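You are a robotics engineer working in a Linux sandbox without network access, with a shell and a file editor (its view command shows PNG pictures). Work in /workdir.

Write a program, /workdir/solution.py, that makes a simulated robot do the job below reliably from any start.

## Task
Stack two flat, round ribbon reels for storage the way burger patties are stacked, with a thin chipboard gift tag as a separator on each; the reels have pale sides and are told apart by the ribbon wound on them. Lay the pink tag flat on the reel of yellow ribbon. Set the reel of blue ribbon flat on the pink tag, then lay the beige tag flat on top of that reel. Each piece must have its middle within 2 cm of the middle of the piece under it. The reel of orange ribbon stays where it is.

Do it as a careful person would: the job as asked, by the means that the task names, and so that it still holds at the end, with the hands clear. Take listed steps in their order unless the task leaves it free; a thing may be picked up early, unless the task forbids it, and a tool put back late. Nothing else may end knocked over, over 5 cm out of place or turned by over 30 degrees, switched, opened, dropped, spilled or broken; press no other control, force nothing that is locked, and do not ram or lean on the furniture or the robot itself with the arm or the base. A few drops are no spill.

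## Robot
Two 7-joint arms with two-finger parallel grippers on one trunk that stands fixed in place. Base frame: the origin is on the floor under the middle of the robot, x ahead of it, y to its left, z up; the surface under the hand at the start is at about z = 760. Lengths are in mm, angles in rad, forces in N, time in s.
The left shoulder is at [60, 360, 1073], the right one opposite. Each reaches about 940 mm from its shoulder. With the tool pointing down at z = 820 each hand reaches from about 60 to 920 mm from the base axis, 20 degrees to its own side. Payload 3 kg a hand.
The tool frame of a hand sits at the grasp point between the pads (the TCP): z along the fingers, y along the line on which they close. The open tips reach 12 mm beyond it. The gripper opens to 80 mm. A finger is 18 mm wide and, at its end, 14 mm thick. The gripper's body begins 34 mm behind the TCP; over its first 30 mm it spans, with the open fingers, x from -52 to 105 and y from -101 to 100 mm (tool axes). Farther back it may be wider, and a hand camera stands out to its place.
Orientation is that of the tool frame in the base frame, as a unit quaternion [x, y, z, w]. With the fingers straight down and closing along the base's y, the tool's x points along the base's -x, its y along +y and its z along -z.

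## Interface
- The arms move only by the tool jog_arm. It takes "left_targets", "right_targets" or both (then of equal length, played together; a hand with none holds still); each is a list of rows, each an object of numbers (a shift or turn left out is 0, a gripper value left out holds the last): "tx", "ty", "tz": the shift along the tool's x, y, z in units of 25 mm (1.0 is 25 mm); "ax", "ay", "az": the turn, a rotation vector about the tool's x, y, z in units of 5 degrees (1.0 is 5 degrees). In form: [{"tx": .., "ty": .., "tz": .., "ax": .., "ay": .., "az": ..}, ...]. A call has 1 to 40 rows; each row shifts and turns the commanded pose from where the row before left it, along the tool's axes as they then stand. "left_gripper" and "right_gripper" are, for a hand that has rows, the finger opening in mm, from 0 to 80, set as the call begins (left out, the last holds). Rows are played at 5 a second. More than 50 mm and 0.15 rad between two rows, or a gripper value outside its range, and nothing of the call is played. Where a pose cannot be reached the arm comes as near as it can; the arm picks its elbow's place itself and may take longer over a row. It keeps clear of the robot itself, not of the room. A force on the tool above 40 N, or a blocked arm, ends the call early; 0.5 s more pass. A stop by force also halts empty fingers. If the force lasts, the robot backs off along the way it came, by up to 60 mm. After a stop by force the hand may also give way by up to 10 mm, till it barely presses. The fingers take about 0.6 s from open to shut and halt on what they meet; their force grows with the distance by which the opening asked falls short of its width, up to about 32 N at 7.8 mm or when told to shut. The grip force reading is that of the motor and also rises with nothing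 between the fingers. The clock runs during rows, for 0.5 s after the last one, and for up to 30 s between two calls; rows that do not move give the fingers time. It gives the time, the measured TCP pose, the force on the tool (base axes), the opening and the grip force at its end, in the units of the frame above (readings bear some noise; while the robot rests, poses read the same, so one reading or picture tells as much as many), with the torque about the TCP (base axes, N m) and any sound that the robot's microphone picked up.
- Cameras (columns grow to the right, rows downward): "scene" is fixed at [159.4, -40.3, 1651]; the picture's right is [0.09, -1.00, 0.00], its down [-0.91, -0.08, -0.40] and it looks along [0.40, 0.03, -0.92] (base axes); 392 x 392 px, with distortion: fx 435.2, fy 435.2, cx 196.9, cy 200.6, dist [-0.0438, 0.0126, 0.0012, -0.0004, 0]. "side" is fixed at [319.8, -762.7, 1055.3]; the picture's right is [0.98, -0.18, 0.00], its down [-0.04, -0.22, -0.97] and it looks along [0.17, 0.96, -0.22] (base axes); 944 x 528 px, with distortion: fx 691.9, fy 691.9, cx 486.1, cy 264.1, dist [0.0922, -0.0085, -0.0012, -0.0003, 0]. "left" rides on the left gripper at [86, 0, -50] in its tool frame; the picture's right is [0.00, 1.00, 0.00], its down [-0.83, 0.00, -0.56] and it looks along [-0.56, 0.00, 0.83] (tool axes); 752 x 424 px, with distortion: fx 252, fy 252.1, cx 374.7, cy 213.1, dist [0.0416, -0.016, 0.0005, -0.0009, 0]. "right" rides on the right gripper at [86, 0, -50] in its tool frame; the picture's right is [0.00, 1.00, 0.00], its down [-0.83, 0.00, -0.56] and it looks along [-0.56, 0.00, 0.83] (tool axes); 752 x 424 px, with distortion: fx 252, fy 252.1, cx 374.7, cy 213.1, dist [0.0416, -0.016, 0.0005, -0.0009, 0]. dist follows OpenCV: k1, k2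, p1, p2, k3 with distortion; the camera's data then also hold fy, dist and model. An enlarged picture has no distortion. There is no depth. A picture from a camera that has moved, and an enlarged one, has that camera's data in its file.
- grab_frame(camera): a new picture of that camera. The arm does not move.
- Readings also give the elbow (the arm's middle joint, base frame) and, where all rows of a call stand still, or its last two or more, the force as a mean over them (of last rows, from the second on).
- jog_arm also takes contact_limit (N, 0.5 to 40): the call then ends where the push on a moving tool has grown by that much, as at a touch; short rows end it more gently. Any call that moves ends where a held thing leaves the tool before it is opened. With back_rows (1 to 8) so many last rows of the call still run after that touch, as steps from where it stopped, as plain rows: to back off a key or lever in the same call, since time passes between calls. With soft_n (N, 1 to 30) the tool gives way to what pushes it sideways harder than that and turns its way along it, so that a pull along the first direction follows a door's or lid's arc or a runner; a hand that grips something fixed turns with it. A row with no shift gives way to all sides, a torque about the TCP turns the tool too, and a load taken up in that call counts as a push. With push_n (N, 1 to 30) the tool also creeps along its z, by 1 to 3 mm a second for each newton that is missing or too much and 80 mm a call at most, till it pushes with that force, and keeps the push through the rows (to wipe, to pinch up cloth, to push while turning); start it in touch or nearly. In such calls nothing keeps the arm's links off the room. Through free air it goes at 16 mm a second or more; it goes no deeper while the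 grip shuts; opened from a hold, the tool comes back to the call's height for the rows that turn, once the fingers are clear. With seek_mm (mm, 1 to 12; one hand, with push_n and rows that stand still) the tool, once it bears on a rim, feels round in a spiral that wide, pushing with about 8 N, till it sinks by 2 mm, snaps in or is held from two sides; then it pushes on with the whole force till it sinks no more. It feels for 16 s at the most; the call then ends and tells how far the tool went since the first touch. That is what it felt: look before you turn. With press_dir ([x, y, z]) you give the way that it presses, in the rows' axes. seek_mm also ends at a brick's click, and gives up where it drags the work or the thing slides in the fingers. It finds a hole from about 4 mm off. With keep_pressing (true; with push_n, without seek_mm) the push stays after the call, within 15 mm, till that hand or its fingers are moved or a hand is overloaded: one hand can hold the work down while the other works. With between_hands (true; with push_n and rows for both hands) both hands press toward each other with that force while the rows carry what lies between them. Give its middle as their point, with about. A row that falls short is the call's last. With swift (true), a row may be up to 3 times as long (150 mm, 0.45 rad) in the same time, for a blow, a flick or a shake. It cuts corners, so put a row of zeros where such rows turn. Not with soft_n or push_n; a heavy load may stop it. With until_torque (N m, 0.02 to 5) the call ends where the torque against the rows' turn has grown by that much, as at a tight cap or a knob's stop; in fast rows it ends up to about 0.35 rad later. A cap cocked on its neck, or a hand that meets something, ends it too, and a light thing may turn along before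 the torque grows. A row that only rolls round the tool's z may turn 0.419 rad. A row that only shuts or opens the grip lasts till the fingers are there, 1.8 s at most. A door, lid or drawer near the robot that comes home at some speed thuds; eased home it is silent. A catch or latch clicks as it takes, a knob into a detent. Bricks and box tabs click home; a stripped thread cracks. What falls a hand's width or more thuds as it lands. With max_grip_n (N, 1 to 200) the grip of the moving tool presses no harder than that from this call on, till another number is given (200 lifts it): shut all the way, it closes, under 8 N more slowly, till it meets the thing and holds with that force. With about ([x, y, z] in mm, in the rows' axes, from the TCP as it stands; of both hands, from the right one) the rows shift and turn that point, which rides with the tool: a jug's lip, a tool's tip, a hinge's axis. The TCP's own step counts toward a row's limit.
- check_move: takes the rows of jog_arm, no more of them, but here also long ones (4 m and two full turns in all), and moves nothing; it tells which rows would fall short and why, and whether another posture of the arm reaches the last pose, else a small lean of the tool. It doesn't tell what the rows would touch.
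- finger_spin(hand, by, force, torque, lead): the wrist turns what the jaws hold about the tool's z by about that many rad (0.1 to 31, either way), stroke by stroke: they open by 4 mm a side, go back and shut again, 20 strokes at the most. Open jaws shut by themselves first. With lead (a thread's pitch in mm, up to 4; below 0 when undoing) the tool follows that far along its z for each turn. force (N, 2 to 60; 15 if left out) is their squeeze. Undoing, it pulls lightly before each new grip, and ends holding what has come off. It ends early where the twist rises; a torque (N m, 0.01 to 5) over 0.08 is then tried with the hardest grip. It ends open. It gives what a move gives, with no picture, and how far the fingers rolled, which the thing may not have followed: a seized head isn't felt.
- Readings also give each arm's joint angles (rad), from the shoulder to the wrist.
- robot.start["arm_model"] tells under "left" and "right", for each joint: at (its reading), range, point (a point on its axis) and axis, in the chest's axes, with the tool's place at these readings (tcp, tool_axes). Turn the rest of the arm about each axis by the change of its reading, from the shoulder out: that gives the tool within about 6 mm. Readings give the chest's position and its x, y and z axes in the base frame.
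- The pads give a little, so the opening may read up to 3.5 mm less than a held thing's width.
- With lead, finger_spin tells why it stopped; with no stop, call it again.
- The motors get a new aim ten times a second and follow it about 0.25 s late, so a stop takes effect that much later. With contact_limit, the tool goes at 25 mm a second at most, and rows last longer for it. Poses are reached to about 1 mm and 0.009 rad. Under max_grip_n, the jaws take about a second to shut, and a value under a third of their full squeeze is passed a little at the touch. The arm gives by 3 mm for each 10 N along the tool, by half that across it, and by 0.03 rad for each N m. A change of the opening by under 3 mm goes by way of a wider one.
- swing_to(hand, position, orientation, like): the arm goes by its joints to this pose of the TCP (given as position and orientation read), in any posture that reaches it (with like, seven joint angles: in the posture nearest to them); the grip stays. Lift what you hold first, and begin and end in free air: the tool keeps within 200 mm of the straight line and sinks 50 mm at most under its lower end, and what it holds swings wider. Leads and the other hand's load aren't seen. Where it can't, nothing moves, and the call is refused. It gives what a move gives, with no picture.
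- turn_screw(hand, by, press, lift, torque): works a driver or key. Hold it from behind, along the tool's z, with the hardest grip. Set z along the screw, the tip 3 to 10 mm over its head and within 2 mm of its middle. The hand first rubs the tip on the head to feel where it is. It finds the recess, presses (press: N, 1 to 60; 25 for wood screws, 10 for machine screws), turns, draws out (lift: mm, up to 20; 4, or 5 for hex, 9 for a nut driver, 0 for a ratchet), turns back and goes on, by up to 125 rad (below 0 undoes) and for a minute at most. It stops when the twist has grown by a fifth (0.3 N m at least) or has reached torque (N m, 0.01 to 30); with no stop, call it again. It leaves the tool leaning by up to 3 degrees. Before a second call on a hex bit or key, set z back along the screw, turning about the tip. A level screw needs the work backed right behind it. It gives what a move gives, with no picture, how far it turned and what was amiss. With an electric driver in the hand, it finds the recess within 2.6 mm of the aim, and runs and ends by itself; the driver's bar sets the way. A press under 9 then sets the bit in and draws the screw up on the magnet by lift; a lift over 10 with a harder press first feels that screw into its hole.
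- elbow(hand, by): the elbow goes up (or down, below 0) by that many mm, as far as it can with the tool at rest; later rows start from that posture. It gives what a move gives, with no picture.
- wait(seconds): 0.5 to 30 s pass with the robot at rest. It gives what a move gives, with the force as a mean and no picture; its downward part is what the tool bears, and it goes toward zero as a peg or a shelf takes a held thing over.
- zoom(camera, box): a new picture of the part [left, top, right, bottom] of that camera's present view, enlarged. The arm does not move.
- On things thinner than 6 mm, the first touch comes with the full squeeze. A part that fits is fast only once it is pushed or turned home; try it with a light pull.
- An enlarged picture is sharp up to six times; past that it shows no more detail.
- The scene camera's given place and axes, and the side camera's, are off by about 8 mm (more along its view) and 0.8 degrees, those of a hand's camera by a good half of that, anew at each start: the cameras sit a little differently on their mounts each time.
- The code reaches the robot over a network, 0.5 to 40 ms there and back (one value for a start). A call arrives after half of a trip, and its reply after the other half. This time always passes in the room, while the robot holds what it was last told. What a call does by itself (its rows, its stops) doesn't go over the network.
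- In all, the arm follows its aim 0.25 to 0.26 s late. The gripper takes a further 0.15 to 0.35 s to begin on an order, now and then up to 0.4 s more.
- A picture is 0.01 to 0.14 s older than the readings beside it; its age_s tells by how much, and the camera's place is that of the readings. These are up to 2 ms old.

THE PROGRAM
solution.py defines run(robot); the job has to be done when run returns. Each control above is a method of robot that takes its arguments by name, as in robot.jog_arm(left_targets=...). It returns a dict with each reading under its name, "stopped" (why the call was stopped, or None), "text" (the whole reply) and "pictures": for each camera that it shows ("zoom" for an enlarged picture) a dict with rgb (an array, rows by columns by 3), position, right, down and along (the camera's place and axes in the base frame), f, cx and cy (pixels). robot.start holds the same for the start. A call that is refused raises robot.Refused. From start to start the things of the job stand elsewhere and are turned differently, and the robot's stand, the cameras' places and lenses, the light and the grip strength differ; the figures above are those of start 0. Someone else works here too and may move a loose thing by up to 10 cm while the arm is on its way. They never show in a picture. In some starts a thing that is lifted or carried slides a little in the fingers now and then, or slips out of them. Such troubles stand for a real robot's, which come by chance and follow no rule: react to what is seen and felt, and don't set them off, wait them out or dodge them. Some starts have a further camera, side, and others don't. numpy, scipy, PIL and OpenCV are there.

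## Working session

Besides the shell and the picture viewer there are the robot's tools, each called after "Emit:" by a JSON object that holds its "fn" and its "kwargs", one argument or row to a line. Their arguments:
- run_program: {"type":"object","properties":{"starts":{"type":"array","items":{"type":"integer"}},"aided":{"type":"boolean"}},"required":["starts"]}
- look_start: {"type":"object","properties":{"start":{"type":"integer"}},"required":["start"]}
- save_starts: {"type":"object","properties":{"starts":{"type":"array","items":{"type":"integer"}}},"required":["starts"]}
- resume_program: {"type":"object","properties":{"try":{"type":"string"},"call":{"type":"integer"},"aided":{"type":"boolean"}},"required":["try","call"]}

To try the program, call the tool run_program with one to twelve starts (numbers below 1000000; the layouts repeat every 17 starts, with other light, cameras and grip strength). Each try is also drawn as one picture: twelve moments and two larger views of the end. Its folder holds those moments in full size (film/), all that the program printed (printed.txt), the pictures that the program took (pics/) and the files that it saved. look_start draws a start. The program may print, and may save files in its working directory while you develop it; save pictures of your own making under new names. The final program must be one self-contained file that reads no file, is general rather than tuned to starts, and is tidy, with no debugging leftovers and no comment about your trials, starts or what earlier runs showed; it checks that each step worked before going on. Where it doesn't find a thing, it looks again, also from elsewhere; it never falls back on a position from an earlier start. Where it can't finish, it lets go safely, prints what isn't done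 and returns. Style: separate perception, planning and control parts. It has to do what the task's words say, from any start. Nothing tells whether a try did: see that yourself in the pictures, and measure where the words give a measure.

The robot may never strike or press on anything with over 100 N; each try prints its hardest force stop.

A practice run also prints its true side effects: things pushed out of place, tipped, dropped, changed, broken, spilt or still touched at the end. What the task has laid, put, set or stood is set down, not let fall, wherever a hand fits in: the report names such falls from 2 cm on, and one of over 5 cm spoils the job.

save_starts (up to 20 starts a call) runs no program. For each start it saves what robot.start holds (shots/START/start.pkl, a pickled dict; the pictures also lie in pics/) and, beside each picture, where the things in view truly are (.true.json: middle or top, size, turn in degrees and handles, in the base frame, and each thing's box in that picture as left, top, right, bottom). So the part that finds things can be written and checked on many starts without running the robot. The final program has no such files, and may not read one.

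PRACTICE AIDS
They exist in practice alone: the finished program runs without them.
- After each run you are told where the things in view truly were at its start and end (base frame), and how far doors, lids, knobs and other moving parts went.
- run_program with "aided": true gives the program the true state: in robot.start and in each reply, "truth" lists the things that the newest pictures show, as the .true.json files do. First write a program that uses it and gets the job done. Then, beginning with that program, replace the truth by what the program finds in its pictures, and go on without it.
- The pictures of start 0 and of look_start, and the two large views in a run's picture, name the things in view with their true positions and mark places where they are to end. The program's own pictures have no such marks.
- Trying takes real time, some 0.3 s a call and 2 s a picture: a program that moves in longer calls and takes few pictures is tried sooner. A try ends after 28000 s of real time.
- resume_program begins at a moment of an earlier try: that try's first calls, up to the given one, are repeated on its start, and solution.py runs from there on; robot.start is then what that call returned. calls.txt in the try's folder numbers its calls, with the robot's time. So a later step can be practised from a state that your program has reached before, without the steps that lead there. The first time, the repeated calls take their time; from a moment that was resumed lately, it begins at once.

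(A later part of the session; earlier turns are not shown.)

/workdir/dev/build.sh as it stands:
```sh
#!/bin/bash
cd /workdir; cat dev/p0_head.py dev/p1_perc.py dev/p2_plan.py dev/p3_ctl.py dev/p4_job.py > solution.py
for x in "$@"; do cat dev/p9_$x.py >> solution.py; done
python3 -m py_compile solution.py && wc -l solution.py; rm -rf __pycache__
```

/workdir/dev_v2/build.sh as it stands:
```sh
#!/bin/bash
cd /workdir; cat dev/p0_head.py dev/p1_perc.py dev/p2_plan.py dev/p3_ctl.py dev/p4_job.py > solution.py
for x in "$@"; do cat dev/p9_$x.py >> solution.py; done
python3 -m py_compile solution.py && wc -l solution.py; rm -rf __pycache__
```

```bash
cd /workdir && dev/build.sh && wc solution.py && cat dev/p0_head.py dev/p1_perc.py
```

```text
1277 solution.py
 1277  6983 61479 solution.py
"""Stack pink tag, blue reel and beige tag on the reel of yellow ribbon.

Parts: the pieces' shapes, perception (hand cameras), planning (grasps, routes,
free places), control (one arm's moves) and the job that ties them together.
Lengths are in mm and angles in rad, in the base frame unless said otherwise.
"""
import copy
import itertools
from dataclasses import dataclass, replace

import cv2
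import numpy as np
from scipy import ndimage
from scipy.optimize import least_squares
from scipy.spatial.transform import Rotation

# ------------------------------------------------------------------- shapes

TABLE_Z = 760.0
WORK_AREA = (340.0, 860.0, -640.0, 680.0)   # x from, x to, y from, y to
REEL_RADIUS, RIBBON_RADIUS, RING_RADIUS, BORE_RADIUS = 38.0, 36.0, 12.0, 8.0
TAG_CORNERS = np.array([[44, -13], [44, 13], [30, 28], [-44, 28], [-44, -28], [30, -28]], float)
TAG_HOLE = np.array([35.3, 0.0])
THICKNESS = {"reel": 20.0, "tag": 2.2}
KIND = {"yellow": "reel", "blue": "reel", "orange": "reel", "pink": "tag", "beige": "tag"}
UP = np.array([0.0, 0.0, 1.0])


def heading(angle):
    return np.stack([np.cos(angle), np.sin(angle)], -1)


def bearing(vector):
    return float(np.arctan2(vector[1], vector[0]))


def wrap(angle):
    return (angle + np.pi) % (2 * np.pi) - np.pi


def turned(points, yaw):
    return np.asarray(points) @ np.array([heading(yaw), heading(yaw + np.pi / 2)])


def circle(count):
    return heading(np.arange(count) * 2 * np.pi / count)


def grid(x_from, x_to, y_from, y_to, step):
    axes = [np.linspace(a, b, int((b - a) / step) + 1) for a, b in ((x_from, x_to), (y_from, y_to))]
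    return np.stack(np.meshgrid(*axes), -1).reshape(-1, 2)


def tag_outline():
    """Points along a tag's edges, their outward normals and the edge each lies on."""
    points, normals, edges = [], [], []
    for edge, (a, b) in enumerate(zip(TAG_CORNERS, np.roll(TAG_CORNERS, -1, 0))):
        length = np.linalg.norm(b - a)
        along = (b - a) / length
        for distance in np.linspace(3, length - 3, int(length / 3)):
            points.append(a + distance * along)
            normals.append([along[1], -along[0]])
            edges.append(edge)
    return np.array(points), np.array(normals), np.array(edges)


def reel_outline():
    """The same for a reel's top side: its rim (edge 0) and its hub ring (edge 1)."""
    rim, ring = circle(56), circle(32)
    return (np.vstack([rim * REEL_RADIUS, ring * RING_RADIUS]), np.vstack([rim, ring]),
            np.repeat([0, 1], [len(rim), len(ring)]))


OUTLINE = {"tag": tag_outline(), "reel": reel_outline()}


@dataclass
class Piece:
    """A reel or a tag, given by the middle and the attitude of its top side."""
    kind: str
    top: np.ndarray
    yaw: float = 0.0
    lean: tuple = (0.0, 0.0)     # rotation vector about the base's x and y
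    colour: str = ""
    quality: float = 0.0

    @property
    def xy(self):
        return self.top[:2]

    @property
    def bottom(self):
        return self.top[2] - THICKNESS[self.kind]

    @property
    def tilt(self):
        return float(np.hypot(*self.lean))

    @property
    def axes(self):
        return (Rotation.from_rotvec([*self.lean, 0]) * Rotation.from_rotvec(self.yaw * UP)).as_matrix()

    def place(self, points):
        """Base coordinates of points that are given in the plane of the top side."""
        return self.top + np.asarray(points) @ self.axes[:, :2].T

    def distance_to(self, points):
        """Level distance of points from the piece's footprint (0 inside it)."""
        local = turned(points - self.xy, -self.yaw)
        if self.kind == "reel":
            return np.maximum(np.linalg.norm(local, axis=-1) - REEL_RADIUS, 0)
        return np.linalg.norm(np.maximum(np.abs(local) - np.abs(TAG_CORNERS).max(0), 0), axis=-1)


# --------------------------------------------------------------- perception

# Log colours become brightness, red-green and yellow-blue, so shade barely alters the last two.
OPPONENT = np.array([[1 / 3, 1 / 3, 1 / 3], [1, -1, 0], [0, 1, -1]], np.float32)
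EDGE_WEIGHTS = np.array([1.0, 1.0, 0.7], np.float32)
POSSIBLE, LIKELY, SURE = 0.58, 0.7, 0.85    # grades of a find, as the share of its outline that lies on edges


class View:
    """One picture with its camera; `shift` corrects the camera's given place."""

    def __init__(self, picture, shift=(0.0, 0.0, 0.0)):
        self.origin = np.asarray(picture["position"], float) + shift
        self.axes = np.array([picture[name] for name in ("right", "down", "along")], float)
        self.focal = np.array([picture["f"], picture.get("fy", picture["f"])])
        self.centre = np.array([picture["cx"], picture["cy"]])
        self.dist = picture.get("dist", np.zeros(5))
        self.image = np.log(np.asarray(picture["rgb"], np.float32) + 6) @ OPPONENT.T
        self.image[:2] = self.image[-2:] = self.image[:, :14] = self.image[:, -14:] = np.nan
        self.wood = self.wood_colour()

    def wood_colour(self):
        """The table's colour: the median of the brighter part of the work area."""
        colours = self.from_above(WORK_AREA, TABLE_Z, 6.0)[0].reshape(-1, 3)
        colours = colours[np.isfinite(colours[:, 0])]
        if len(colours):
            colours = colours[colours[:, 0] > np.percentile(colours[:, 0], 85) - 0.45]
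        return median_colour(colours)

    def levelled(self, pivot, slope):
        """The same picture in a frame in which a sloping plane through `pivot` is level."""
        view = copy.copy(self)
        view.origin = pivot + slope.inv().apply(self.origin - pivot)
        view.axes = self.axes @ slope.as_matrix()
        return view

    def project(self, points):
        local = (points - self.origin) @ self.axes.T
        depth = np.maximum(local[..., 2], 1e-3)
        x, y = local[..., 0] / depth, local[..., 1] / depth
        k1, k2, p1, p2, k3 = self.dist
        r2 = x * x + y * y
        gain = 1 + r2 * (k1 + r2 * (k2 + r2 * k3))
        bent = np.stack([x * gain + 2 * p1 * x * y + p2 * (r2 + 2 * x * x),
                         y * gain + 2 * p2 * x * y + p1 * (r2 + 2 * y * y)], -1)
        return np.where((r2 < 2.5)[..., None], bent * self.focal + self.centre, -1e3)

    def sample(self, points):
        """Colours at base points; NaN where the picture does not show them."""
        pixels = self.project(points).astype(np.float32)
        grid = pixels if pixels.ndim == 3 else pixels.reshape(-1, 1, 2)
        colours = cv2.remap(self.image, grid, None, cv2.INTER_LINEAR,
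                            borderMode=cv2.BORDER_CONSTANT, borderValue=(np.nan,) * 3)
        return colours.reshape(points.shape)

    def from_above(self, area, z, cell):
        """A level patch at height z as a map, and each cell's base point."""
        x, y = np.meshgrid(np.arange(area[0], area[1], cell), np.arange(area[2], area[3], cell))
        points = np.stack([x, y, np.full_like(x, z)], -1)
        return self.sample(points), points

    def pixel_size(self, point):
        return float(np.linalg.norm(point - self.origin) / self.focal[0])


def square(xy, half):
    return xy[0] - half, xy[0] + half, xy[1] - half, xy[1] + half


def median_colour(colours):
    colours = colours.reshape(-1, 3)
    colours = colours[np.isfinite(colours[:, 0])]
    return np.median(colours, 0) if len(colours) else np.full(3, np.nan)


def contrast(view, piece, inner, outer):
    """How the colour at some points of a piece's top side differs from that at others."""
    return median_colour(view.sample(piece.place(inner))) - median_colour(view.sample(piece.place(outer)))


def peaks(score, floor, count, spacing):
    """Indices of the best local maxima of a map."""
    found = np.argwhere((score == ndimage.maximum_filter(score, spacing)) & (score > floor))
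    return [tuple(index) for index in sorted(found, key=lambda index: -score[tuple(index)])[:count]]


def reel_candidates(view, area, z):
    """Places where a dark bore lies in an even, pale disc."""
    cell = 1.5
    colours, points = view.from_above(area, z, cell)
    seen = np.isfinite(colours[..., 0]).astype(np.float32)
    light = np.nan_to_num(colours[..., 0])
    radius = np.hypot(*np.mgrid[-20:21, -20:21]) * cell

    def mean(values, inner, outer):
        kernel = ((radius >= inner) & (radius <= outer)).astype(np.float32)
        share = cv2.filter2D(seen, -1, kernel / kernel.sum())
        return cv2.filter2D(values, -1, kernel / kernel.sum()) / np.maximum(share, 1e-3)

    side = mean(light, 15, 29)
    spread = np.sqrt(np.maximum(mean(light * light, 15, 29) - side * side, 0))
    score = (side - mean(light, 0, 6) - 1.5 * spread) * ndimage.minimum_filter(seen, 15)
    return [Piece("reel", points[index]) for index in peaks(score, 0.1, 6, 21)]


def tag_candidates(view, area, z):
    """Poses at which the edges in the picture run along a tag's outline."""
    cell, reach = 2.0, 28
    colours, points = view.from_above(area, z, cell / 2)
    gy, gx = np.gradient(cv2.GaussianBlur(colours * EDGE_WEIGHTS, (5, 5), 0.9), axis=(0, 1))
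    xx, yy, xy = (np.nan_to_num((a * b).sum(-1)) for a, b in ((gx, gx), (gy, gy), (gx, gy)))
    norm = xx + yy + 0.014 ** 2

    def coarse(values):
        return cv2.GaussianBlur(values, (0, 0), 1.2)[::2, ::2]

    cos2, sin2, busy = coarse((xx - yy) / norm), coarse(2 * xy / norm), coarse((xx + yy) / norm)
    outline, normals, edges = OUTLINE["tag"]
    weights = np.bincount(edges)[edges] ** -0.5
    weights /= weights.sum()

    def gather(values, offsets, gains):
        kernel = np.zeros((2 * reach + 1,) * 2, np.float32)
        cells = np.rint(offsets / cell).astype(int) + reach
        np.add.at(kernel, (cells[:, 1], cells[:, 0]), gains)
        return cv2.filter2D(values, -1, kernel, borderType=cv2.BORDER_CONSTANT)

    yaws = np.radians(np.arange(0, 360, 6))
    scores = []
    for yaw in yaws:
        offsets = turned(outline, yaw)
        angle = 2 * (np.arctan2(normals[:, 1], normals[:, 0]) + yaw)
        scores.append(gather(cos2, offsets, weights * np.cos(angle))
                      + gather(sin2, offsets, weights * np.sin(angle))
                      - gather(busy, 0.6 * offsets, 0.6 * weights))
    best, which = np.max(scores, 0), np.argmax(scores, 0)
    return [Piece("tag", points[::2, ::2][index], yaws[which[index]])
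            for index in peaks(best, 0.12, 6, 11)]


def best_of(pieces):
    """The best match among finds that are made one by one; a sure one ends the search."""
    best = None
    for piece in pieces:
        if piece and (best is None or piece.quality > best.quality):
            best = piece
        if best and best.quality > SURE:
            break
    return best


def edge_offsets(view, piece, window, prefer_near=True):
    """For each outline point, how far outward the clearest edge lies (NaN if none is seen)."""
    outline, normals, edges = OUTLINE[piece.kind]
    pixel = view.pixel_size(piece.top)
    step = 0.3 * pixel
    count = int(window / step) + 2
    offsets = np.arange(-count, count + 1) * step
    across = outline[:, None] + offsets[None, :, None] * normals[:, None]
    tangents = (normals @ [[0, 1], [-1, 0]])[:, None]
    profiles = np.mean([view.sample(piece.place(across + slide * tangents))
                        for slide in (-1.4, -0.7, 0.0, 0.7, 1.4)], 0)
    seen = np.isfinite(profiles).all((1, 2))
    slopes = ndimage.gaussian_filter1d(np.nan_to_num(profiles) * EDGE_WEIGHTS, 2.0, 1, order=1, mode="nearest")
    strength = np.linalg.norm(slopes, axis=-1)
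    if piece.kind == "reel":     # the ring's outer edge is where its tint fades; the bore's is stronger
        tint = np.nan_to_num(contrast(view, piece, circle(24) * 10.5, circle(24) * 17))
        strength[edges == 1] = np.maximum(-slopes[edges == 1, :, 1:] @ tint[1:], 0)
    before, at, after = strength[:, :-2], strength[:, 1:-1], strength[:, 2:]
    crests = offsets[1:-1] + 0.5 * step * (after - before) / np.maximum(2 * at - before - after, 1e-9)
    merit = at * (at >= np.maximum(before, after)) * np.exp(-0.5 * prefer_near * (offsets[1:-1] / window) ** 2)
    return np.where(seen & merit.any(1), crests[np.arange(len(merit)), np.argmax(merit, 1)], np.nan)


def match_quality(view, piece):
    """The share of an outline that lies on edges; a reel's rim may have the ribbon's edge beside it."""
    edges, unit = OUTLINE[piece.kind][2], max(view.pixel_size(piece.top), 1.0)
    is_reel = piece.kind == "reel"
    offsets = edge_offsets(view, piece, (3 if is_reel else 4) * unit, prefer_near=is_reel)
    agree = np.where(np.isfinite(offsets), np.abs(offsets) < 0.9 * unit, 0.4)
    return float(np.mean([agree[edges == edge].mean() for edge in np.unique(edges)]))


def fit_outline(view, guess, lean_slack=0.003):
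    """Move a guessed piece until its outline lies on the edges in the picture."""
    outline, normals, edges = OUTLINE[guess.kind]
    pixel = view.pixel_size(guess.top)
    slack = np.array([50, 50, 8, 0.5 if guess.kind == "tag" else 1e-3, lean_slack, lean_slack])

    def moved(change):
        dx, dy, dz, turn, *lean = change * slack
        return replace(guess, top=guess.top + [dx, dy, dz], yaw=guess.yaw + turn,
                       lean=tuple(np.add(guess.lean, lean)))

    def misfit(change, rays, used):
        piece = moved(change)
        eye, sight = (view.origin - piece.top) @ piece.axes, rays @ piece.axes
        hits = eye[:2] - eye[2] * sight[:, :2] / sight[:, 2:]
        errors = ((hits - outline[used]) * normals[used]).sum(1) / (0.7 * pixel)
        return np.concatenate([np.sign(errors) * np.sqrt(np.log1p(errors ** 2)), change])

    def settle(windows):
        change = np.zeros(6)
        for window in windows:
            offsets = edge_offsets(view, moved(change), max(window, 1.6 * pixel))
            used = np.isfinite(offsets)
            if used.mean() < 0.45:
                return None
            rays = moved(change).place(outline + offsets[:, None] * normals)[used] - view.origin
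            change = least_squares(misfit, change, args=(rays, used), method="lm", xtol=1e-4, ftol=1e-4).x
        return replace(moved(change), quality=match_quality(view, moved(change)))

    # A wide search mends a poor guess; a narrow one is not drawn off by a stronger edge close by.
    return best_of(map(settle, ((4.5, 3.0, 2.0), (1.6, 1.6))))


def ribbon_colour(tint):
    """The ribbon's name for colours taken relative to a pale or wooden surface ("" for none)."""
    red, yellow = tint[..., 1], tint[..., 2]
    return np.select([(red < -0.08) & (yellow < -0.1), (red > 0.12) & (red > 0.36 * yellow) & (yellow > 0.05),
                      (yellow > 0.2) & (red < 0.3 * yellow)], ["blue", "orange", "yellow"], "")


def card_colour(tint):
    """A tag's name for colours taken relative to the wood ("" for none)."""
    red, yellow = tint[..., 1], tint[..., 2]
    return np.select([(red > 0.03) & (red - yellow > 0.19), (np.abs(red) < 0.07) & (np.abs(yellow) < 0.13)],
                     ["pink", "beige"], "")


def facing_arc(view, xy, spread, count):
    """Unit vectors from a reel's axis to the side of it that faces the camera."""
    return heading(bearing(view.origin[:2] - xy) + np.linspace(-spread, spread, count))


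def name_reel(view, reel):
    """The colour of a reel's ribbon, which its hub ring repeats; "" if it is no reel."""
    side = circle(24) * 17
    ring = str(ribbon_colour(contrast(view, reel, circle(24) * 10.5, side)))
    if not contrast(view, reel, circle(12) * 4, side)[0] < -0.25 or reel.quality < POSSIBLE:
        return ""
    arc = facing_arc(view, reel.xy, 0.6, 15) * RIBBON_RADIUS
    wound = np.array([[*(reel.xy + point), reel.bottom + height] for point in arc for height in (5, 8, 11)])
    ribbon = str(ribbon_colour(median_colour(view.sample(wound)) - median_colour(view.sample(reel.place(side)))))
    eye = view.origin - reel.top
    seen_from_aside = np.hypot(*eye[:2]) - REEL_RADIUS > 0.3 * eye[2]
    return ribbon if ring and ribbon and seen_from_aside and reel.tilt < 0.1 else ring


def name_tag(view, tag):
    """A tag's colour, judged against the wood; "" if it is no tag."""
    hole = median_colour(view.sample(tag.place(TAG_HOLE + circle(8) * 1.5)))
    steps = np.linalg.norm(view.sample(tag.place(TAG_HOLE + circle(8) * 5.8)) - hole, axis=1)
    spots = grid(-39, 27, -22, 22, 5.5)
    face = view.sample(tag.place(spots))
    seen = np.isfinite(face[:, 0])
    if (steps > 0.08).sum() < 7 or seen.mean() < 0.3:
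        return ""
    ramp = np.column_stack([np.ones(len(spots)), spots])[seen]
    blotches = np.linalg.norm(face[seen] - ramp @ np.linalg.lstsq(ramp, face[seen], rcond=None)[0], axis=1)
    colour = str(card_colour(median_colour(face) - view.wood))
    doubtful = colour == "beige" and np.percentile(blotches, 90) > 0.2    # a reel's side is beige too
    return colour if tag.quality > (0.8 if doubtful else POSSIBLE) else ""


CANDIDATES = {"reel": reel_candidates, "tag": tag_candidates}
NAME = {"reel": name_reel, "tag": name_tag}


def find_pieces(view, kind, area, bottom, lean_slack=0.003):
    """The pieces of a kind that lie in an area at about the given height, by colour."""
    found = {}
    for guess in CANDIDATES[kind](view, area, bottom + THICKNESS[kind]):
        piece = fit_outline(view, guess, lean_slack=lean_slack)
        colour = NAME[kind](view, piece) if piece else ""
        if colour and (colour not in found or piece.quality > found[colour].quality):
            found[colour] = replace(piece, colour=colour)
    return found


def find_leaning(view, colour, near, support):
    """A piece near a given place that slopes from the rim of a reel down to the table."""
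    def attempt(direction, angle):
        pivot = support.top + [*(REEL_RADIUS * heading(direction)), 0]
        lean = angle * heading(direction + np.pi / 2)
        slope = Rotation.from_rotvec([*lean, 0])
        area = square(pivot[:2] + 25 * heading(direction), 100)
        piece = find_pieces(view.levelled(pivot, slope), KIND[colour], area, pivot[2], 0.12).get(colour)
        return piece and replace(piece, top=pivot + slope.apply(piece.top - pivot), lean=tuple(lean + piece.lean))

    asides = [0, -25, 25, -50, 50] if np.linalg.norm(near - support.xy) > 20 else range(0, 360, 30)
    best = best_of(attempt(bearing(near - support.xy) + aside, angle)
                   for angle in np.radians([24, 36, 14, 50]) for aside in np.radians(asides))
    return best if best and best.quality > 0.75 else None


def is_still_there(view, piece):
    again = fit_outline(view, piece)
    return bool(again and NAME[piece.kind](view, again) == piece.colour
                and np.linalg.norm(again.xy - piece.xy) < 2.5)


def find_covered_reel(view, colour, covers, bottom):
    """A reel that lies under other pieces, found by the lower edge of its ribbon."""
    cell, reach, near = 1.0, 46, covers[-1].xy
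    colours, points = view.from_above(square(near, 45 + reach), bottom + 1.0, cell)
    ribbon = (ribbon_colour(colours - view.wood) == colour).astype(np.float32)
    kernel = np.zeros((2 * reach + 1,) * 2, np.float32)
    arc = facing_arc(view, near, 1.0, 60)
    for depth in (-3.5, -2.5, -1.5, -0.5, 0.5, 1.5, 2.5, 3.5):
        cells = np.rint(arc * (RIBBON_RADIUS + depth) / cell).astype(int) + reach
        np.add.at(kernel, (cells[:, 1], cells[:, 0]), -np.sign(depth) / (4 * len(arc)))
    score = cv2.filter2D(ribbon, -1, kernel, borderType=cv2.BORDER_CONSTANT)
    best = np.unravel_index(np.argmax(score), score.shape)
    if score[best] < 0.25:
        return None
    return Piece("reel", np.append(points[best][:2], bottom + THICKNESS["reel"]),
                 colour=colour, quality=float(score[best]))


def find_covered_tag(view, colour, covers, bottom):
    """A tag that lies under other pieces, found by the parts of it that stick out."""
    cell, reach = 1.0, 54
    colours, points = view.from_above(square(covers[-1].xy, 35 + reach), bottom + THICKNESS["tag"], cell)
    evidence = np.where(card_colour(colours - view.wood) == colour, 1, -1) * np.isfinite(colours[..., 0])
    for cover in covers:
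        for z in np.linspace(cover.bottom, cover.top[2], 3):
            on_ray = points + (view.origin - points) * (z - points[..., 2:]) / (view.origin[2] - points[..., 2:])
            evidence[cover.distance_to(on_ray[..., :2]) < 1] = 0
    yaws, scores = np.radians(np.arange(0, 360, 5)), []
    for yaw in yaws:
        shape = np.zeros((2 * reach + 1,) * 2, np.float32)
        cv2.fillConvexPoly(shape, np.rint(turned(TAG_CORNERS, yaw) / cell).astype(np.int32) + reach, 1.0)
        scores.append(cv2.filter2D(evidence.astype(np.float32), -1, shape)[reach:-reach, reach:-reach])
    turn, *best = np.unravel_index(np.argmax(scores), np.shape(scores))
    explained, shown = np.max(scores), (evidence > 0).sum()
    if explained * cell ** 2 < 100 or explained < 0.5 * shown:
        return None
    return Piece("tag", points[reach:-reach, reach:-reach][tuple(best)], yaws[turn],
                 colour=colour, quality=float(explained / shown))


def find_layers(view, piece, layers):
    """What a view shows of the layers under a piece, which are given as (colour, height) from the top down."""
    covers = [piece]
    for colour, bottom in layers:
        finder = find_covered_reel if KIND[colour] == "reel" else find_covered_tag
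        under = finder(view, colour, covers, bottom)
        if under:
            covers.append(under)
    return covers[1:]


class ClutterMap:
    """Where dark things such as a cutting mat lie on the wood; newer views overrule older."""
    CELL = 2.0

    def __init__(self):
        self.cells = np.zeros((int((WORK_AREA[3] - WORK_AREA[2]) / self.CELL),
                               int((WORK_AREA[1] - WORK_AREA[0]) / self.CELL)), bool)

    def update(self, view, table_z):
        colours, points = view.from_above(WORK_AREA, table_z + 2.0, self.CELL)
        tint = colours - view.wood
        dark = ndimage.binary_closing((tint[..., 0] < -0.4) & (tint[..., 1] < -0.08), iterations=2)
        clear_of_fingers = np.isfinite(tint[..., 0]) & (view.project(points)[..., 1] < 1.25 * view.centre[1])
        seen = ndimage.binary_erosion(clear_of_fingers, iterations=3)
        self.cells[seen] = ndimage.binary_opening(dark, iterations=2)[seen]

    def covers(self, points):
        column, row = np.rint((points - [WORK_AREA[0], WORK_AREA[2]]) / self.CELL).astype(int).T
        inside = (row >= 0) & (row < self.cells.shape[0]) & (column >= 0) & (column < self.cells.shape[1])
        return ~inside | self.cells[row * inside, column * inside]
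```

```bash
cd /workdir && cat dev/p2_plan.py dev/p3_ctl.py
```

```text
# ----------------------------------------------------------------- planning

FINGER_HALF_WIDTH, FINGER_THICKNESS, TIP_BEYOND_TCP = 9.0, 14.0, 12.0
FINGER_FLARE = 0.28                 # a finger thickens by so much for each mm above its tip
OPENING = {"reel": 80.0, "tag": 66.0}
ARM_REACH = 775.0                   # level distance from the shoulder, tool pointing down
WRIST_RANGE = 2.4                   # to either side of the middle yaw
PEEK_OFFSET = np.array([36.0, 84.0])  # the target lies so far toward the camera and to one side


def footprint(piece):
    outline, _, edges = OUTLINE[piece.kind]
    outline = outline[edges == 0] if piece.kind == "reel" else outline
    return piece.xy + turned(np.vstack([outline, 0.5 * outline[::4]]), piece.yaw)


def finger_prints(kind, xy, yaw, margin):
    """The patches that the open fingers come down on."""
    inner = OPENING[kind] / 2
    patch = grid(-FINGER_HALF_WIDTH - margin, FINGER_HALF_WIDTH + margin,
                 inner - 1, inner + FINGER_THICKNESS + margin, 3.0)
    return xy + turned(np.vstack([patch, -patch]), yaw)


def lies_on(upper, lower):
    rise = (upper.top[2] + upper.bottom - lower.top[2] - lower.bottom) / 2
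    return rise > 4 and (lower.distance_to(footprint(upper)) == 0).mean() > 0.1


@dataclass
class Reach:
    """Where an arm can point straight down, and at which yaws of the tool."""
    shoulder: np.ndarray
    sign: int     # +1 for the left arm, -1 for the right

    def margin(self, xy):
        return ARM_REACH - float(np.linalg.norm(xy - self.shoulder))

    def middle_yaw(self, xy):
        return bearing(xy - self.shoulder) - self.sign * np.pi / 4

    def unwrap(self, yaw, xy):
        """The same yaw, counted within the wrist's range."""
        return self.middle_yaw(xy) + wrap(yaw - self.middle_yaw(xy))

    def either_way(self, yaw, xy):
        """Of a yaw and its opposite, the one that suits the wrist better."""
        return self.middle_yaw(xy) + wrap(2 * (yaw - self.middle_yaw(xy))) / 2

    def allows(self, yaw, xy):
        return abs(yaw - self.middle_yaw(xy)) < WRIST_RANGE and self.margin(xy) > 0


class Table:
    """What is known to lie where."""

    def __init__(self):
        self.z = TABLE_Z
        self.pieces = {}
        self.clutter = ClutterMap()
        self.unseen = set(KIND)     # pieces whose noted place is not confirmed
        self.front = None           # x of the nearest piece at the outset; the table may end there
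        self.failed_yaws = []       # at which the fingers did not get round a reel
        self.failed_peeks = []      # places from which a target was not seen

    def note(self, piece, confirmed=True):
        self.pieces[piece.colour] = piece
        self.unseen = self.unseen - {piece.colour} if confirmed else self.unseen | {piece.colour}

    def worth_a_closer_look(self):
        """Raised pieces, which may hide others, and then the unconfirmed ones; both from the top down."""
        for piece in sorted(self.others(*self.unseen), key=lambda piece: -piece.bottom):
            if piece.bottom > self.z + 6:
                yield piece.colour
        for colour in ("beige", "blue", "pink", "yellow"):
            if colour in self.unseen and colour in self.pieces:
                yield colour

    def levels(self, kind):
        """The heights at which the underside of a piece can rest."""
        reel, tag = THICKNESS["reel"], THICKNESS["tag"]
        return self.z + np.array([0, reel + tag] if kind == "reel" else [0, reel, 2 * reel + tag])

    def level_of(self, piece):
        """The height of a piece's underside, as it follows from the reels that bear it."""
        bearers = [reel for reel in self.reels_near(piece.xy, piece.colour, REEL_RADIUS + 4)
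                   if reel.top[2] < piece.top[2] + 14]
        return self.levels(piece.kind)[:len(bearers) + 1][-1]

    def layers_under(self, piece):
        """The layers of the stack that have room under a piece, as (colour, height) from the top down."""
        layers = (("blue", self.levels("reel")[1]), ("pink", self.levels("tag")[1]), ("yellow", self.z))
        return [(colour, bottom) for colour, bottom in layers
                if colour != piece.colour and bottom + THICKNESS[KIND[colour]] < piece.bottom + 10]

    def reels_near(self, xy, colour, radius=140.0):
        reels = [piece for piece in self.others(colour)
                 if piece.kind == "reel" and np.linalg.norm(piece.xy - xy) < radius]
        return sorted(reels, key=lambda reel: np.linalg.norm(reel.xy - xy))

    def support_of(self, piece):
        """The reel that a leaning piece rests on, which is the one nearest to its high side."""
        high_side = piece.xy - 45 * heading(bearing(piece.axes[:, 2]))
        return next(iter(self.reels_near(high_side, piece.colour, 90.0)), None)

    def highest_top(self, start, end, colour):
        """The top of whatever a piece would pass on a straight way."""
        way = np.linspace(start, end, 30)
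        return max([self.z] + [other.top[2] for other in self.others(colour) if other.distance_to(way).min() < 70])

    def others(self, *colours):
        return [piece for colour, piece in self.pieces.items() if colour not in colours]

    def taken(self, points, mover, margin=0.0):
        """Which points are not bare table, leaving one piece aside."""
        taken = self.clutter.covers(points) & (self.pieces[mover].distance_to(points) > 1)
        for piece in self.others(mover):
            taken |= piece.distance_to(points) <= margin + FINGER_FLARE * max(piece.top[2] - self.z, 0)
        return taken

    def has_finger_room(self, tag, margin=1.5):
        return not self.taken(finger_prints("tag", tag.xy, tag.yaw, margin), tag.colour, 1.0).any()

    def nearest_free_place(self, piece, near, fits=lambda xy: True, margin=8.0):
        """The place closest to `near` where the piece and the fingers have the table to themselves."""
        places = near + grid(-300, 300, -300, 300, 6.0)
        places = places[places[:, 0] > self.front - 5]
        shape = np.vstack([footprint(piece), finger_prints(piece.kind, piece.xy, piece.yaw, margin)]) - piece.xy
        for xy in places[np.argsort(np.linalg.norm(places - near, axis=1))]:
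            if fits(xy) and not self.taken(xy + shape, piece.colour, margin).any():
                return xy
        return None

    def grasp_yaw(self, piece, reach, goal):
        """A yaw that suits the wrist at both ends of the carry and keeps the fingers off other reels."""
        if piece.kind == "tag":
            return reach.either_way(piece.yaw, (piece.xy + goal) / 2)
        middle = reach.middle_yaw((piece.xy + goal) / 2)

        def cost(yaw):
            prints = finger_prints("reel", piece.xy, yaw, 4.0)
            gap = min([other.distance_to(prints).min() for other in self.others(piece.colour)
                       if other.top[2] > piece.bottom + 4], default=np.inf)
            failures = sum(abs(wrap(2 * (yaw - failed))) < 0.7 for failed in self.failed_yaws)
            return abs(yaw - middle - reach.sign * np.pi / 4) + 0.3 * max(20 - gap, 0) + failures

        return min(middle + np.radians(np.arange(-90, 91, 15)), key=cost)

    def slide_goal(self, tag, reach, least):
        """Where to slide a tag so that both fingers fit beside it, without pushing other things."""
        def touching(xy):
            return self.taken(footprint(tag) + xy - tag.xy, tag.colour).sum()

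        def fits(xy):
            return (reach.margin(xy) > 0 and np.linalg.norm(xy - tag.xy) > least
                    and all(touching(between) <= at_first for between in np.linspace(tag.xy, xy, 5)))

        at_first = touching(tag.xy)
        return self.nearest_free_place(tag, tag.xy, fits)

    def sweep_line(self, piece, support, reach):
        """A stroke past the side of a stack that pushes a leaning piece off it, and the yaw for it."""
        outward = bearing(piece.xy - support.xy)
        middle = support.xy + max(np.linalg.norm(piece.xy - support.xy) + 5, 66) * heading(outward)

        def cost(line):
            landing = line[0] + grid(-20, 20, -20, 20, 5.0)
            run_out = footprint(piece) - piece.xy + middle + 2 * (line[1] - middle)
            stroke = np.linspace(*line, 25)
            return (self.taken(landing, piece.colour).mean() + self.taken(run_out, piece.colour).mean()
                    + sum(reel.distance_to(stroke).min() < 16 for reel in self.reels_near(middle, piece.colour))
                    + 0.03 * max(self.front - run_out[:, 0].mean(), 0)
                    + sum(reach.margin(xy) < 0 for xy in line))

        start, end = min(((middle - 78 * along, middle + 42 * along)
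                          for along in heading(outward + np.array([1, -1]) * np.pi / 2)), key=cost)
        yaw = reach.unwrap(outward + np.pi, middle)     # the camera on the side away from the stack
        return start, end, yaw if reach.allows(yaw, middle) else reach.either_way(yaw, middle)

    def peek_pose(self, piece, target, reach, yaw):
        """A pose beside the target from which the camera sees both it and the held piece."""
        def cost(option):
            xy, new_yaw = option
            shape = footprint(replace(piece, top=np.append(xy, 0), yaw=piece.yaw + new_yaw - yaw))
            way = np.linspace(piece.xy, xy, 30)
            over_pieces = sum((other.distance_to(shape) < 3).any()
                              + (other.distance_to(way[3:]) < REEL_RADIUS).mean()
                              for other in self.others(piece.colour, target.colour))
            return (np.linalg.norm(xy - piece.xy) + 40 * abs(new_yaw - yaw) + 300 * over_pieces
                    + 300 * (target.distance_to(way) < REEL_RADIUS).mean()
                    + 300 * self.clutter.covers(shape).mean() + 12 * max(self.front - xy[0], 0)
                    + 300 * sum(np.linalg.norm(xy - failed) < 40 for failed in self.failed_peeks))

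        options = [(target.xy - turned(PEEK_OFFSET * [-1, side], new_yaw), new_yaw)
                   for new_yaw in yaw + np.radians(np.arange(-240, 241, 10)) for side in (1, -1)]
        options = [(xy, new_yaw) for xy, new_yaw in options
                   if reach.allows(new_yaw, xy) and reach.allows(new_yaw, target.xy)]
        return min(options, key=cost, default=None)


# ------------------------------------------------------------------ control

POINTING_DOWN = Rotation.from_quat([0, 1, 0, 0])
GRIP_FORCE = {"reel": 20.0, "tag": 15.0}
GRIP_WIDTHS = {"reel": (66.0, 78.5), "tag": (51.5, 58.5)}   # openings that tell that a piece is held
PARK_X, PARK_Y, PARK_HEIGHT = 430.0, 540.0, 230.0


class Setback(Exception):
    """A step did not work out; the table has to be looked at afresh."""


class Strayed(Setback):
    """A piece has moved without being held, to about the given place."""

    def __init__(self, colour, xy, how):
        super().__init__(f"the {colour} {KIND[colour]} {how}")
        self.colour, self.xy = colour, xy


def row(shift=(0, 0, 0), turn=(0, 0, 0)):
    values = np.concatenate([np.divide(shift, 25.0), np.degrees(turn) / 5.0])
    return dict(zip(("tx", "ty", "tz", "ax", "ay", "az"), map(float, values)))


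class Hand:
    """One arm with its tool pointing down. Heights are those of the finger tips."""

    def __init__(self, robot, side):
        self.robot, self.side, self.reading = robot, side, robot.start
        shoulder = np.add(robot.start["chest position"], robot.start["arm_model"][side]["point"][0])
        self.reach = Reach(shoulder[:2], 1 if side == "left" else -1)
        self.first_posture = self.joints
        self.camera_error = np.zeros(3)     # in the tool's axes
        self.calibrated_on = set()
        self.holding = None

    @property
    def rotation(self):
        return Rotation.from_quat(self.reading[f"{self.side}_orientation"])

    @property
    def tips(self):
        return np.array(self.reading[f"{self.side}_position"]) - TIP_BEYOND_TCP * UP

    @property
    def yaw(self):
        ahead = -self.rotation.as_matrix()[:, 0]
        return self.reach.unwrap(np.arctan2(ahead[1], ahead[0]), self.tips[:2])

    @property
    def width(self):
        return self.reading[f"{self.side}_width"]

    @property
    def joints(self):
        return [float(angle) for angle in self.reading[f"{self.side}_joint angles"]]

    @property
    def elbow_roll(self):
        return abs(self.joints[2] - self.first_posture[2])

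    def has_grip(self):
        least, most = GRIP_WIDTHS[KIND[self.holding]]
        return least < self.width < most

    def check_grip(self):
        if self.holding and not self.has_grip():
            colour, self.holding = self.holding, None
            self.set_opening(OPENING[KIND[colour]])
            raise Strayed(colour, self.tips[:2], "slipped out of the fingers")

    def look(self):
        reply = self.robot.grab_frame(camera=self.side)
        return View(reply["pictures"][self.side], self.rotation.apply(self.camera_error))

    def jog(self, rows, opening=None, **options):
        """Play rows; returns why they were stopped, or None."""
        if opening is not None:
            options[f"{self.side}_gripper"] = float(opening)
        for first in range(0, len(rows), 40):
            self.reading = self.robot.jog_arm(**{f"{self.side}_targets": rows[first:first + 40]}, **options)
            if self.reading["stopped"]:
                break
        return self.reading["stopped"]

    def rows_to(self, xy, z, yaw, step):
        """Rows for a straight move that starts and ends gently and leaves the tool upright."""
        shift, turn = np.append(xy, z) - self.tips, yaw - self.yaw
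        count = int(np.ceil(1.5 * max(np.linalg.norm(shift) / step, abs(turn) / 0.13, 1.0)))
        share = np.linspace(0, 1, count + 1)
        share = share * share * (3 - 2 * share)
        attitude, rows = self.rotation, []
        for before, after in zip(share, share[1:]):
            aim = Rotation.from_rotvec((self.yaw + after * turn) * UP) * POINTING_DOWN
            rows.append(row(attitude.inv().apply((after - before) * shift), (attitude.inv() * aim).as_rotvec()))
            attitude = aim
        return rows + [row()]

    def move(self, xy=None, z=None, yaw=None, opening=None, step=45.0):
        """Move through free air, and make sure that the hand arrived with its load."""
        xy = self.tips[:2] if xy is None else np.asarray(xy, float)
        z = self.tips[2] if z is None else z
        stopped = self.jog(self.rows_to(xy, z, self.yaw if yaw is None else yaw, step), opening)
        self.check_grip()
        if stopped or np.linalg.norm(self.tips - np.append(xy, z)) > 8:
            raise Setback(f"the {self.side} hand did not get where it was sent ({stopped})")

    def rise_to(self, z, step=45.0):
        if self.tips[2] < z - 3:
            self.move(z=z, step=step)

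    def lower_to(self, z, force=2.5):
        """Go straight down, slowly, until something is touched; returns whether it was."""
        depth = self.tips[2] - z
        count = max(1, int(np.ceil(depth / 0.7)))
        return bool(self.jog([row((0, 0, depth / count))] * count, contact_limit=force))

    def ease_off(self):
        """Lift the tips just off what they touch, so that they do not scrape over it."""
        self.jog([row((0, 0, -1.2))])

    def settle_at(self, z):
        """Bring the tips closely to a height, or just above what they touch on the way."""
        for _ in range(5):
            if self.lower_to(z):
                self.jog([row((0, 0, -0.6))])
                break
            if abs(self.tips[2] - z) < 0.5:
                break

    def set_opening(self, opening):
        for _ in range(3):
            self.jog([row()], opening, max_grip_n=200)
            if abs(self.width - opening) < 1.5:
                break

    def grip(self, colour):
        self.jog([row()], 0.0, max_grip_n=GRIP_FORCE[KIND[colour]])
        self.jog([row()])
        self.holding = colour
        if not self.has_grip():
            width = self.width
            self.release()
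            self.calibrated_on.discard(KIND[colour])
            raise Setback(f"the fingers closed to {width:.0f} mm, not on the {colour} {KIND[colour]}")

    def release(self):
        """Open the fingers and draw them up clear of the piece."""
        kind, self.holding = KIND[self.holding], None
        self.set_opening(max(OPENING[kind], min(self.width + 4, 80.0)))
        self.jog([row((0, 0, -4))] * 6)

    def drag(self, shift, force=4.0):
        """Keep the tips pressed down and slide them along."""
        count = int(np.ceil(np.linalg.norm(shift) / 4.0))
        self.jog([row()] * 2 + [row(self.rotation.inv().apply([*shift, 0]) / count)] * count, push_n=force)
        self.jog([row((0, 0, -5))] * 4)

    def sweep(self, xy):
        """Push along, level and gently, and draw the fingers up."""
        shift = self.rotation.inv().apply([*(xy - self.tips[:2]), 0])
        count = int(np.ceil(np.linalg.norm(shift) / 5.0))
        self.jog([row(shift / count)] * count, contact_limit=5.0)
        self.jog([row(-8 * shift / np.linalg.norm(shift))] + [row((0, 0, -10))] * 7)

    def park(self, table_z):
        """Go aside, and swing back to the first posture if the elbow has rolled out, which costs reach."""
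        xy = np.array([PARK_X, self.reach.sign * PARK_Y])
        if np.linalg.norm(self.tips[:2] - xy) > 20:
            self.rise_to(table_z + 70)
            self.move(xy, table_z + PARK_HEIGHT, 0.0, opening=80.0)
            if self.elbow_roll > 0.4:
                self.reading = self.robot.swing_to(
                    hand=self.side, position=self.reading[f"{self.side}_position"],
                    orientation=self.reading[f"{self.side}_orientation"], like=self.first_posture)
```

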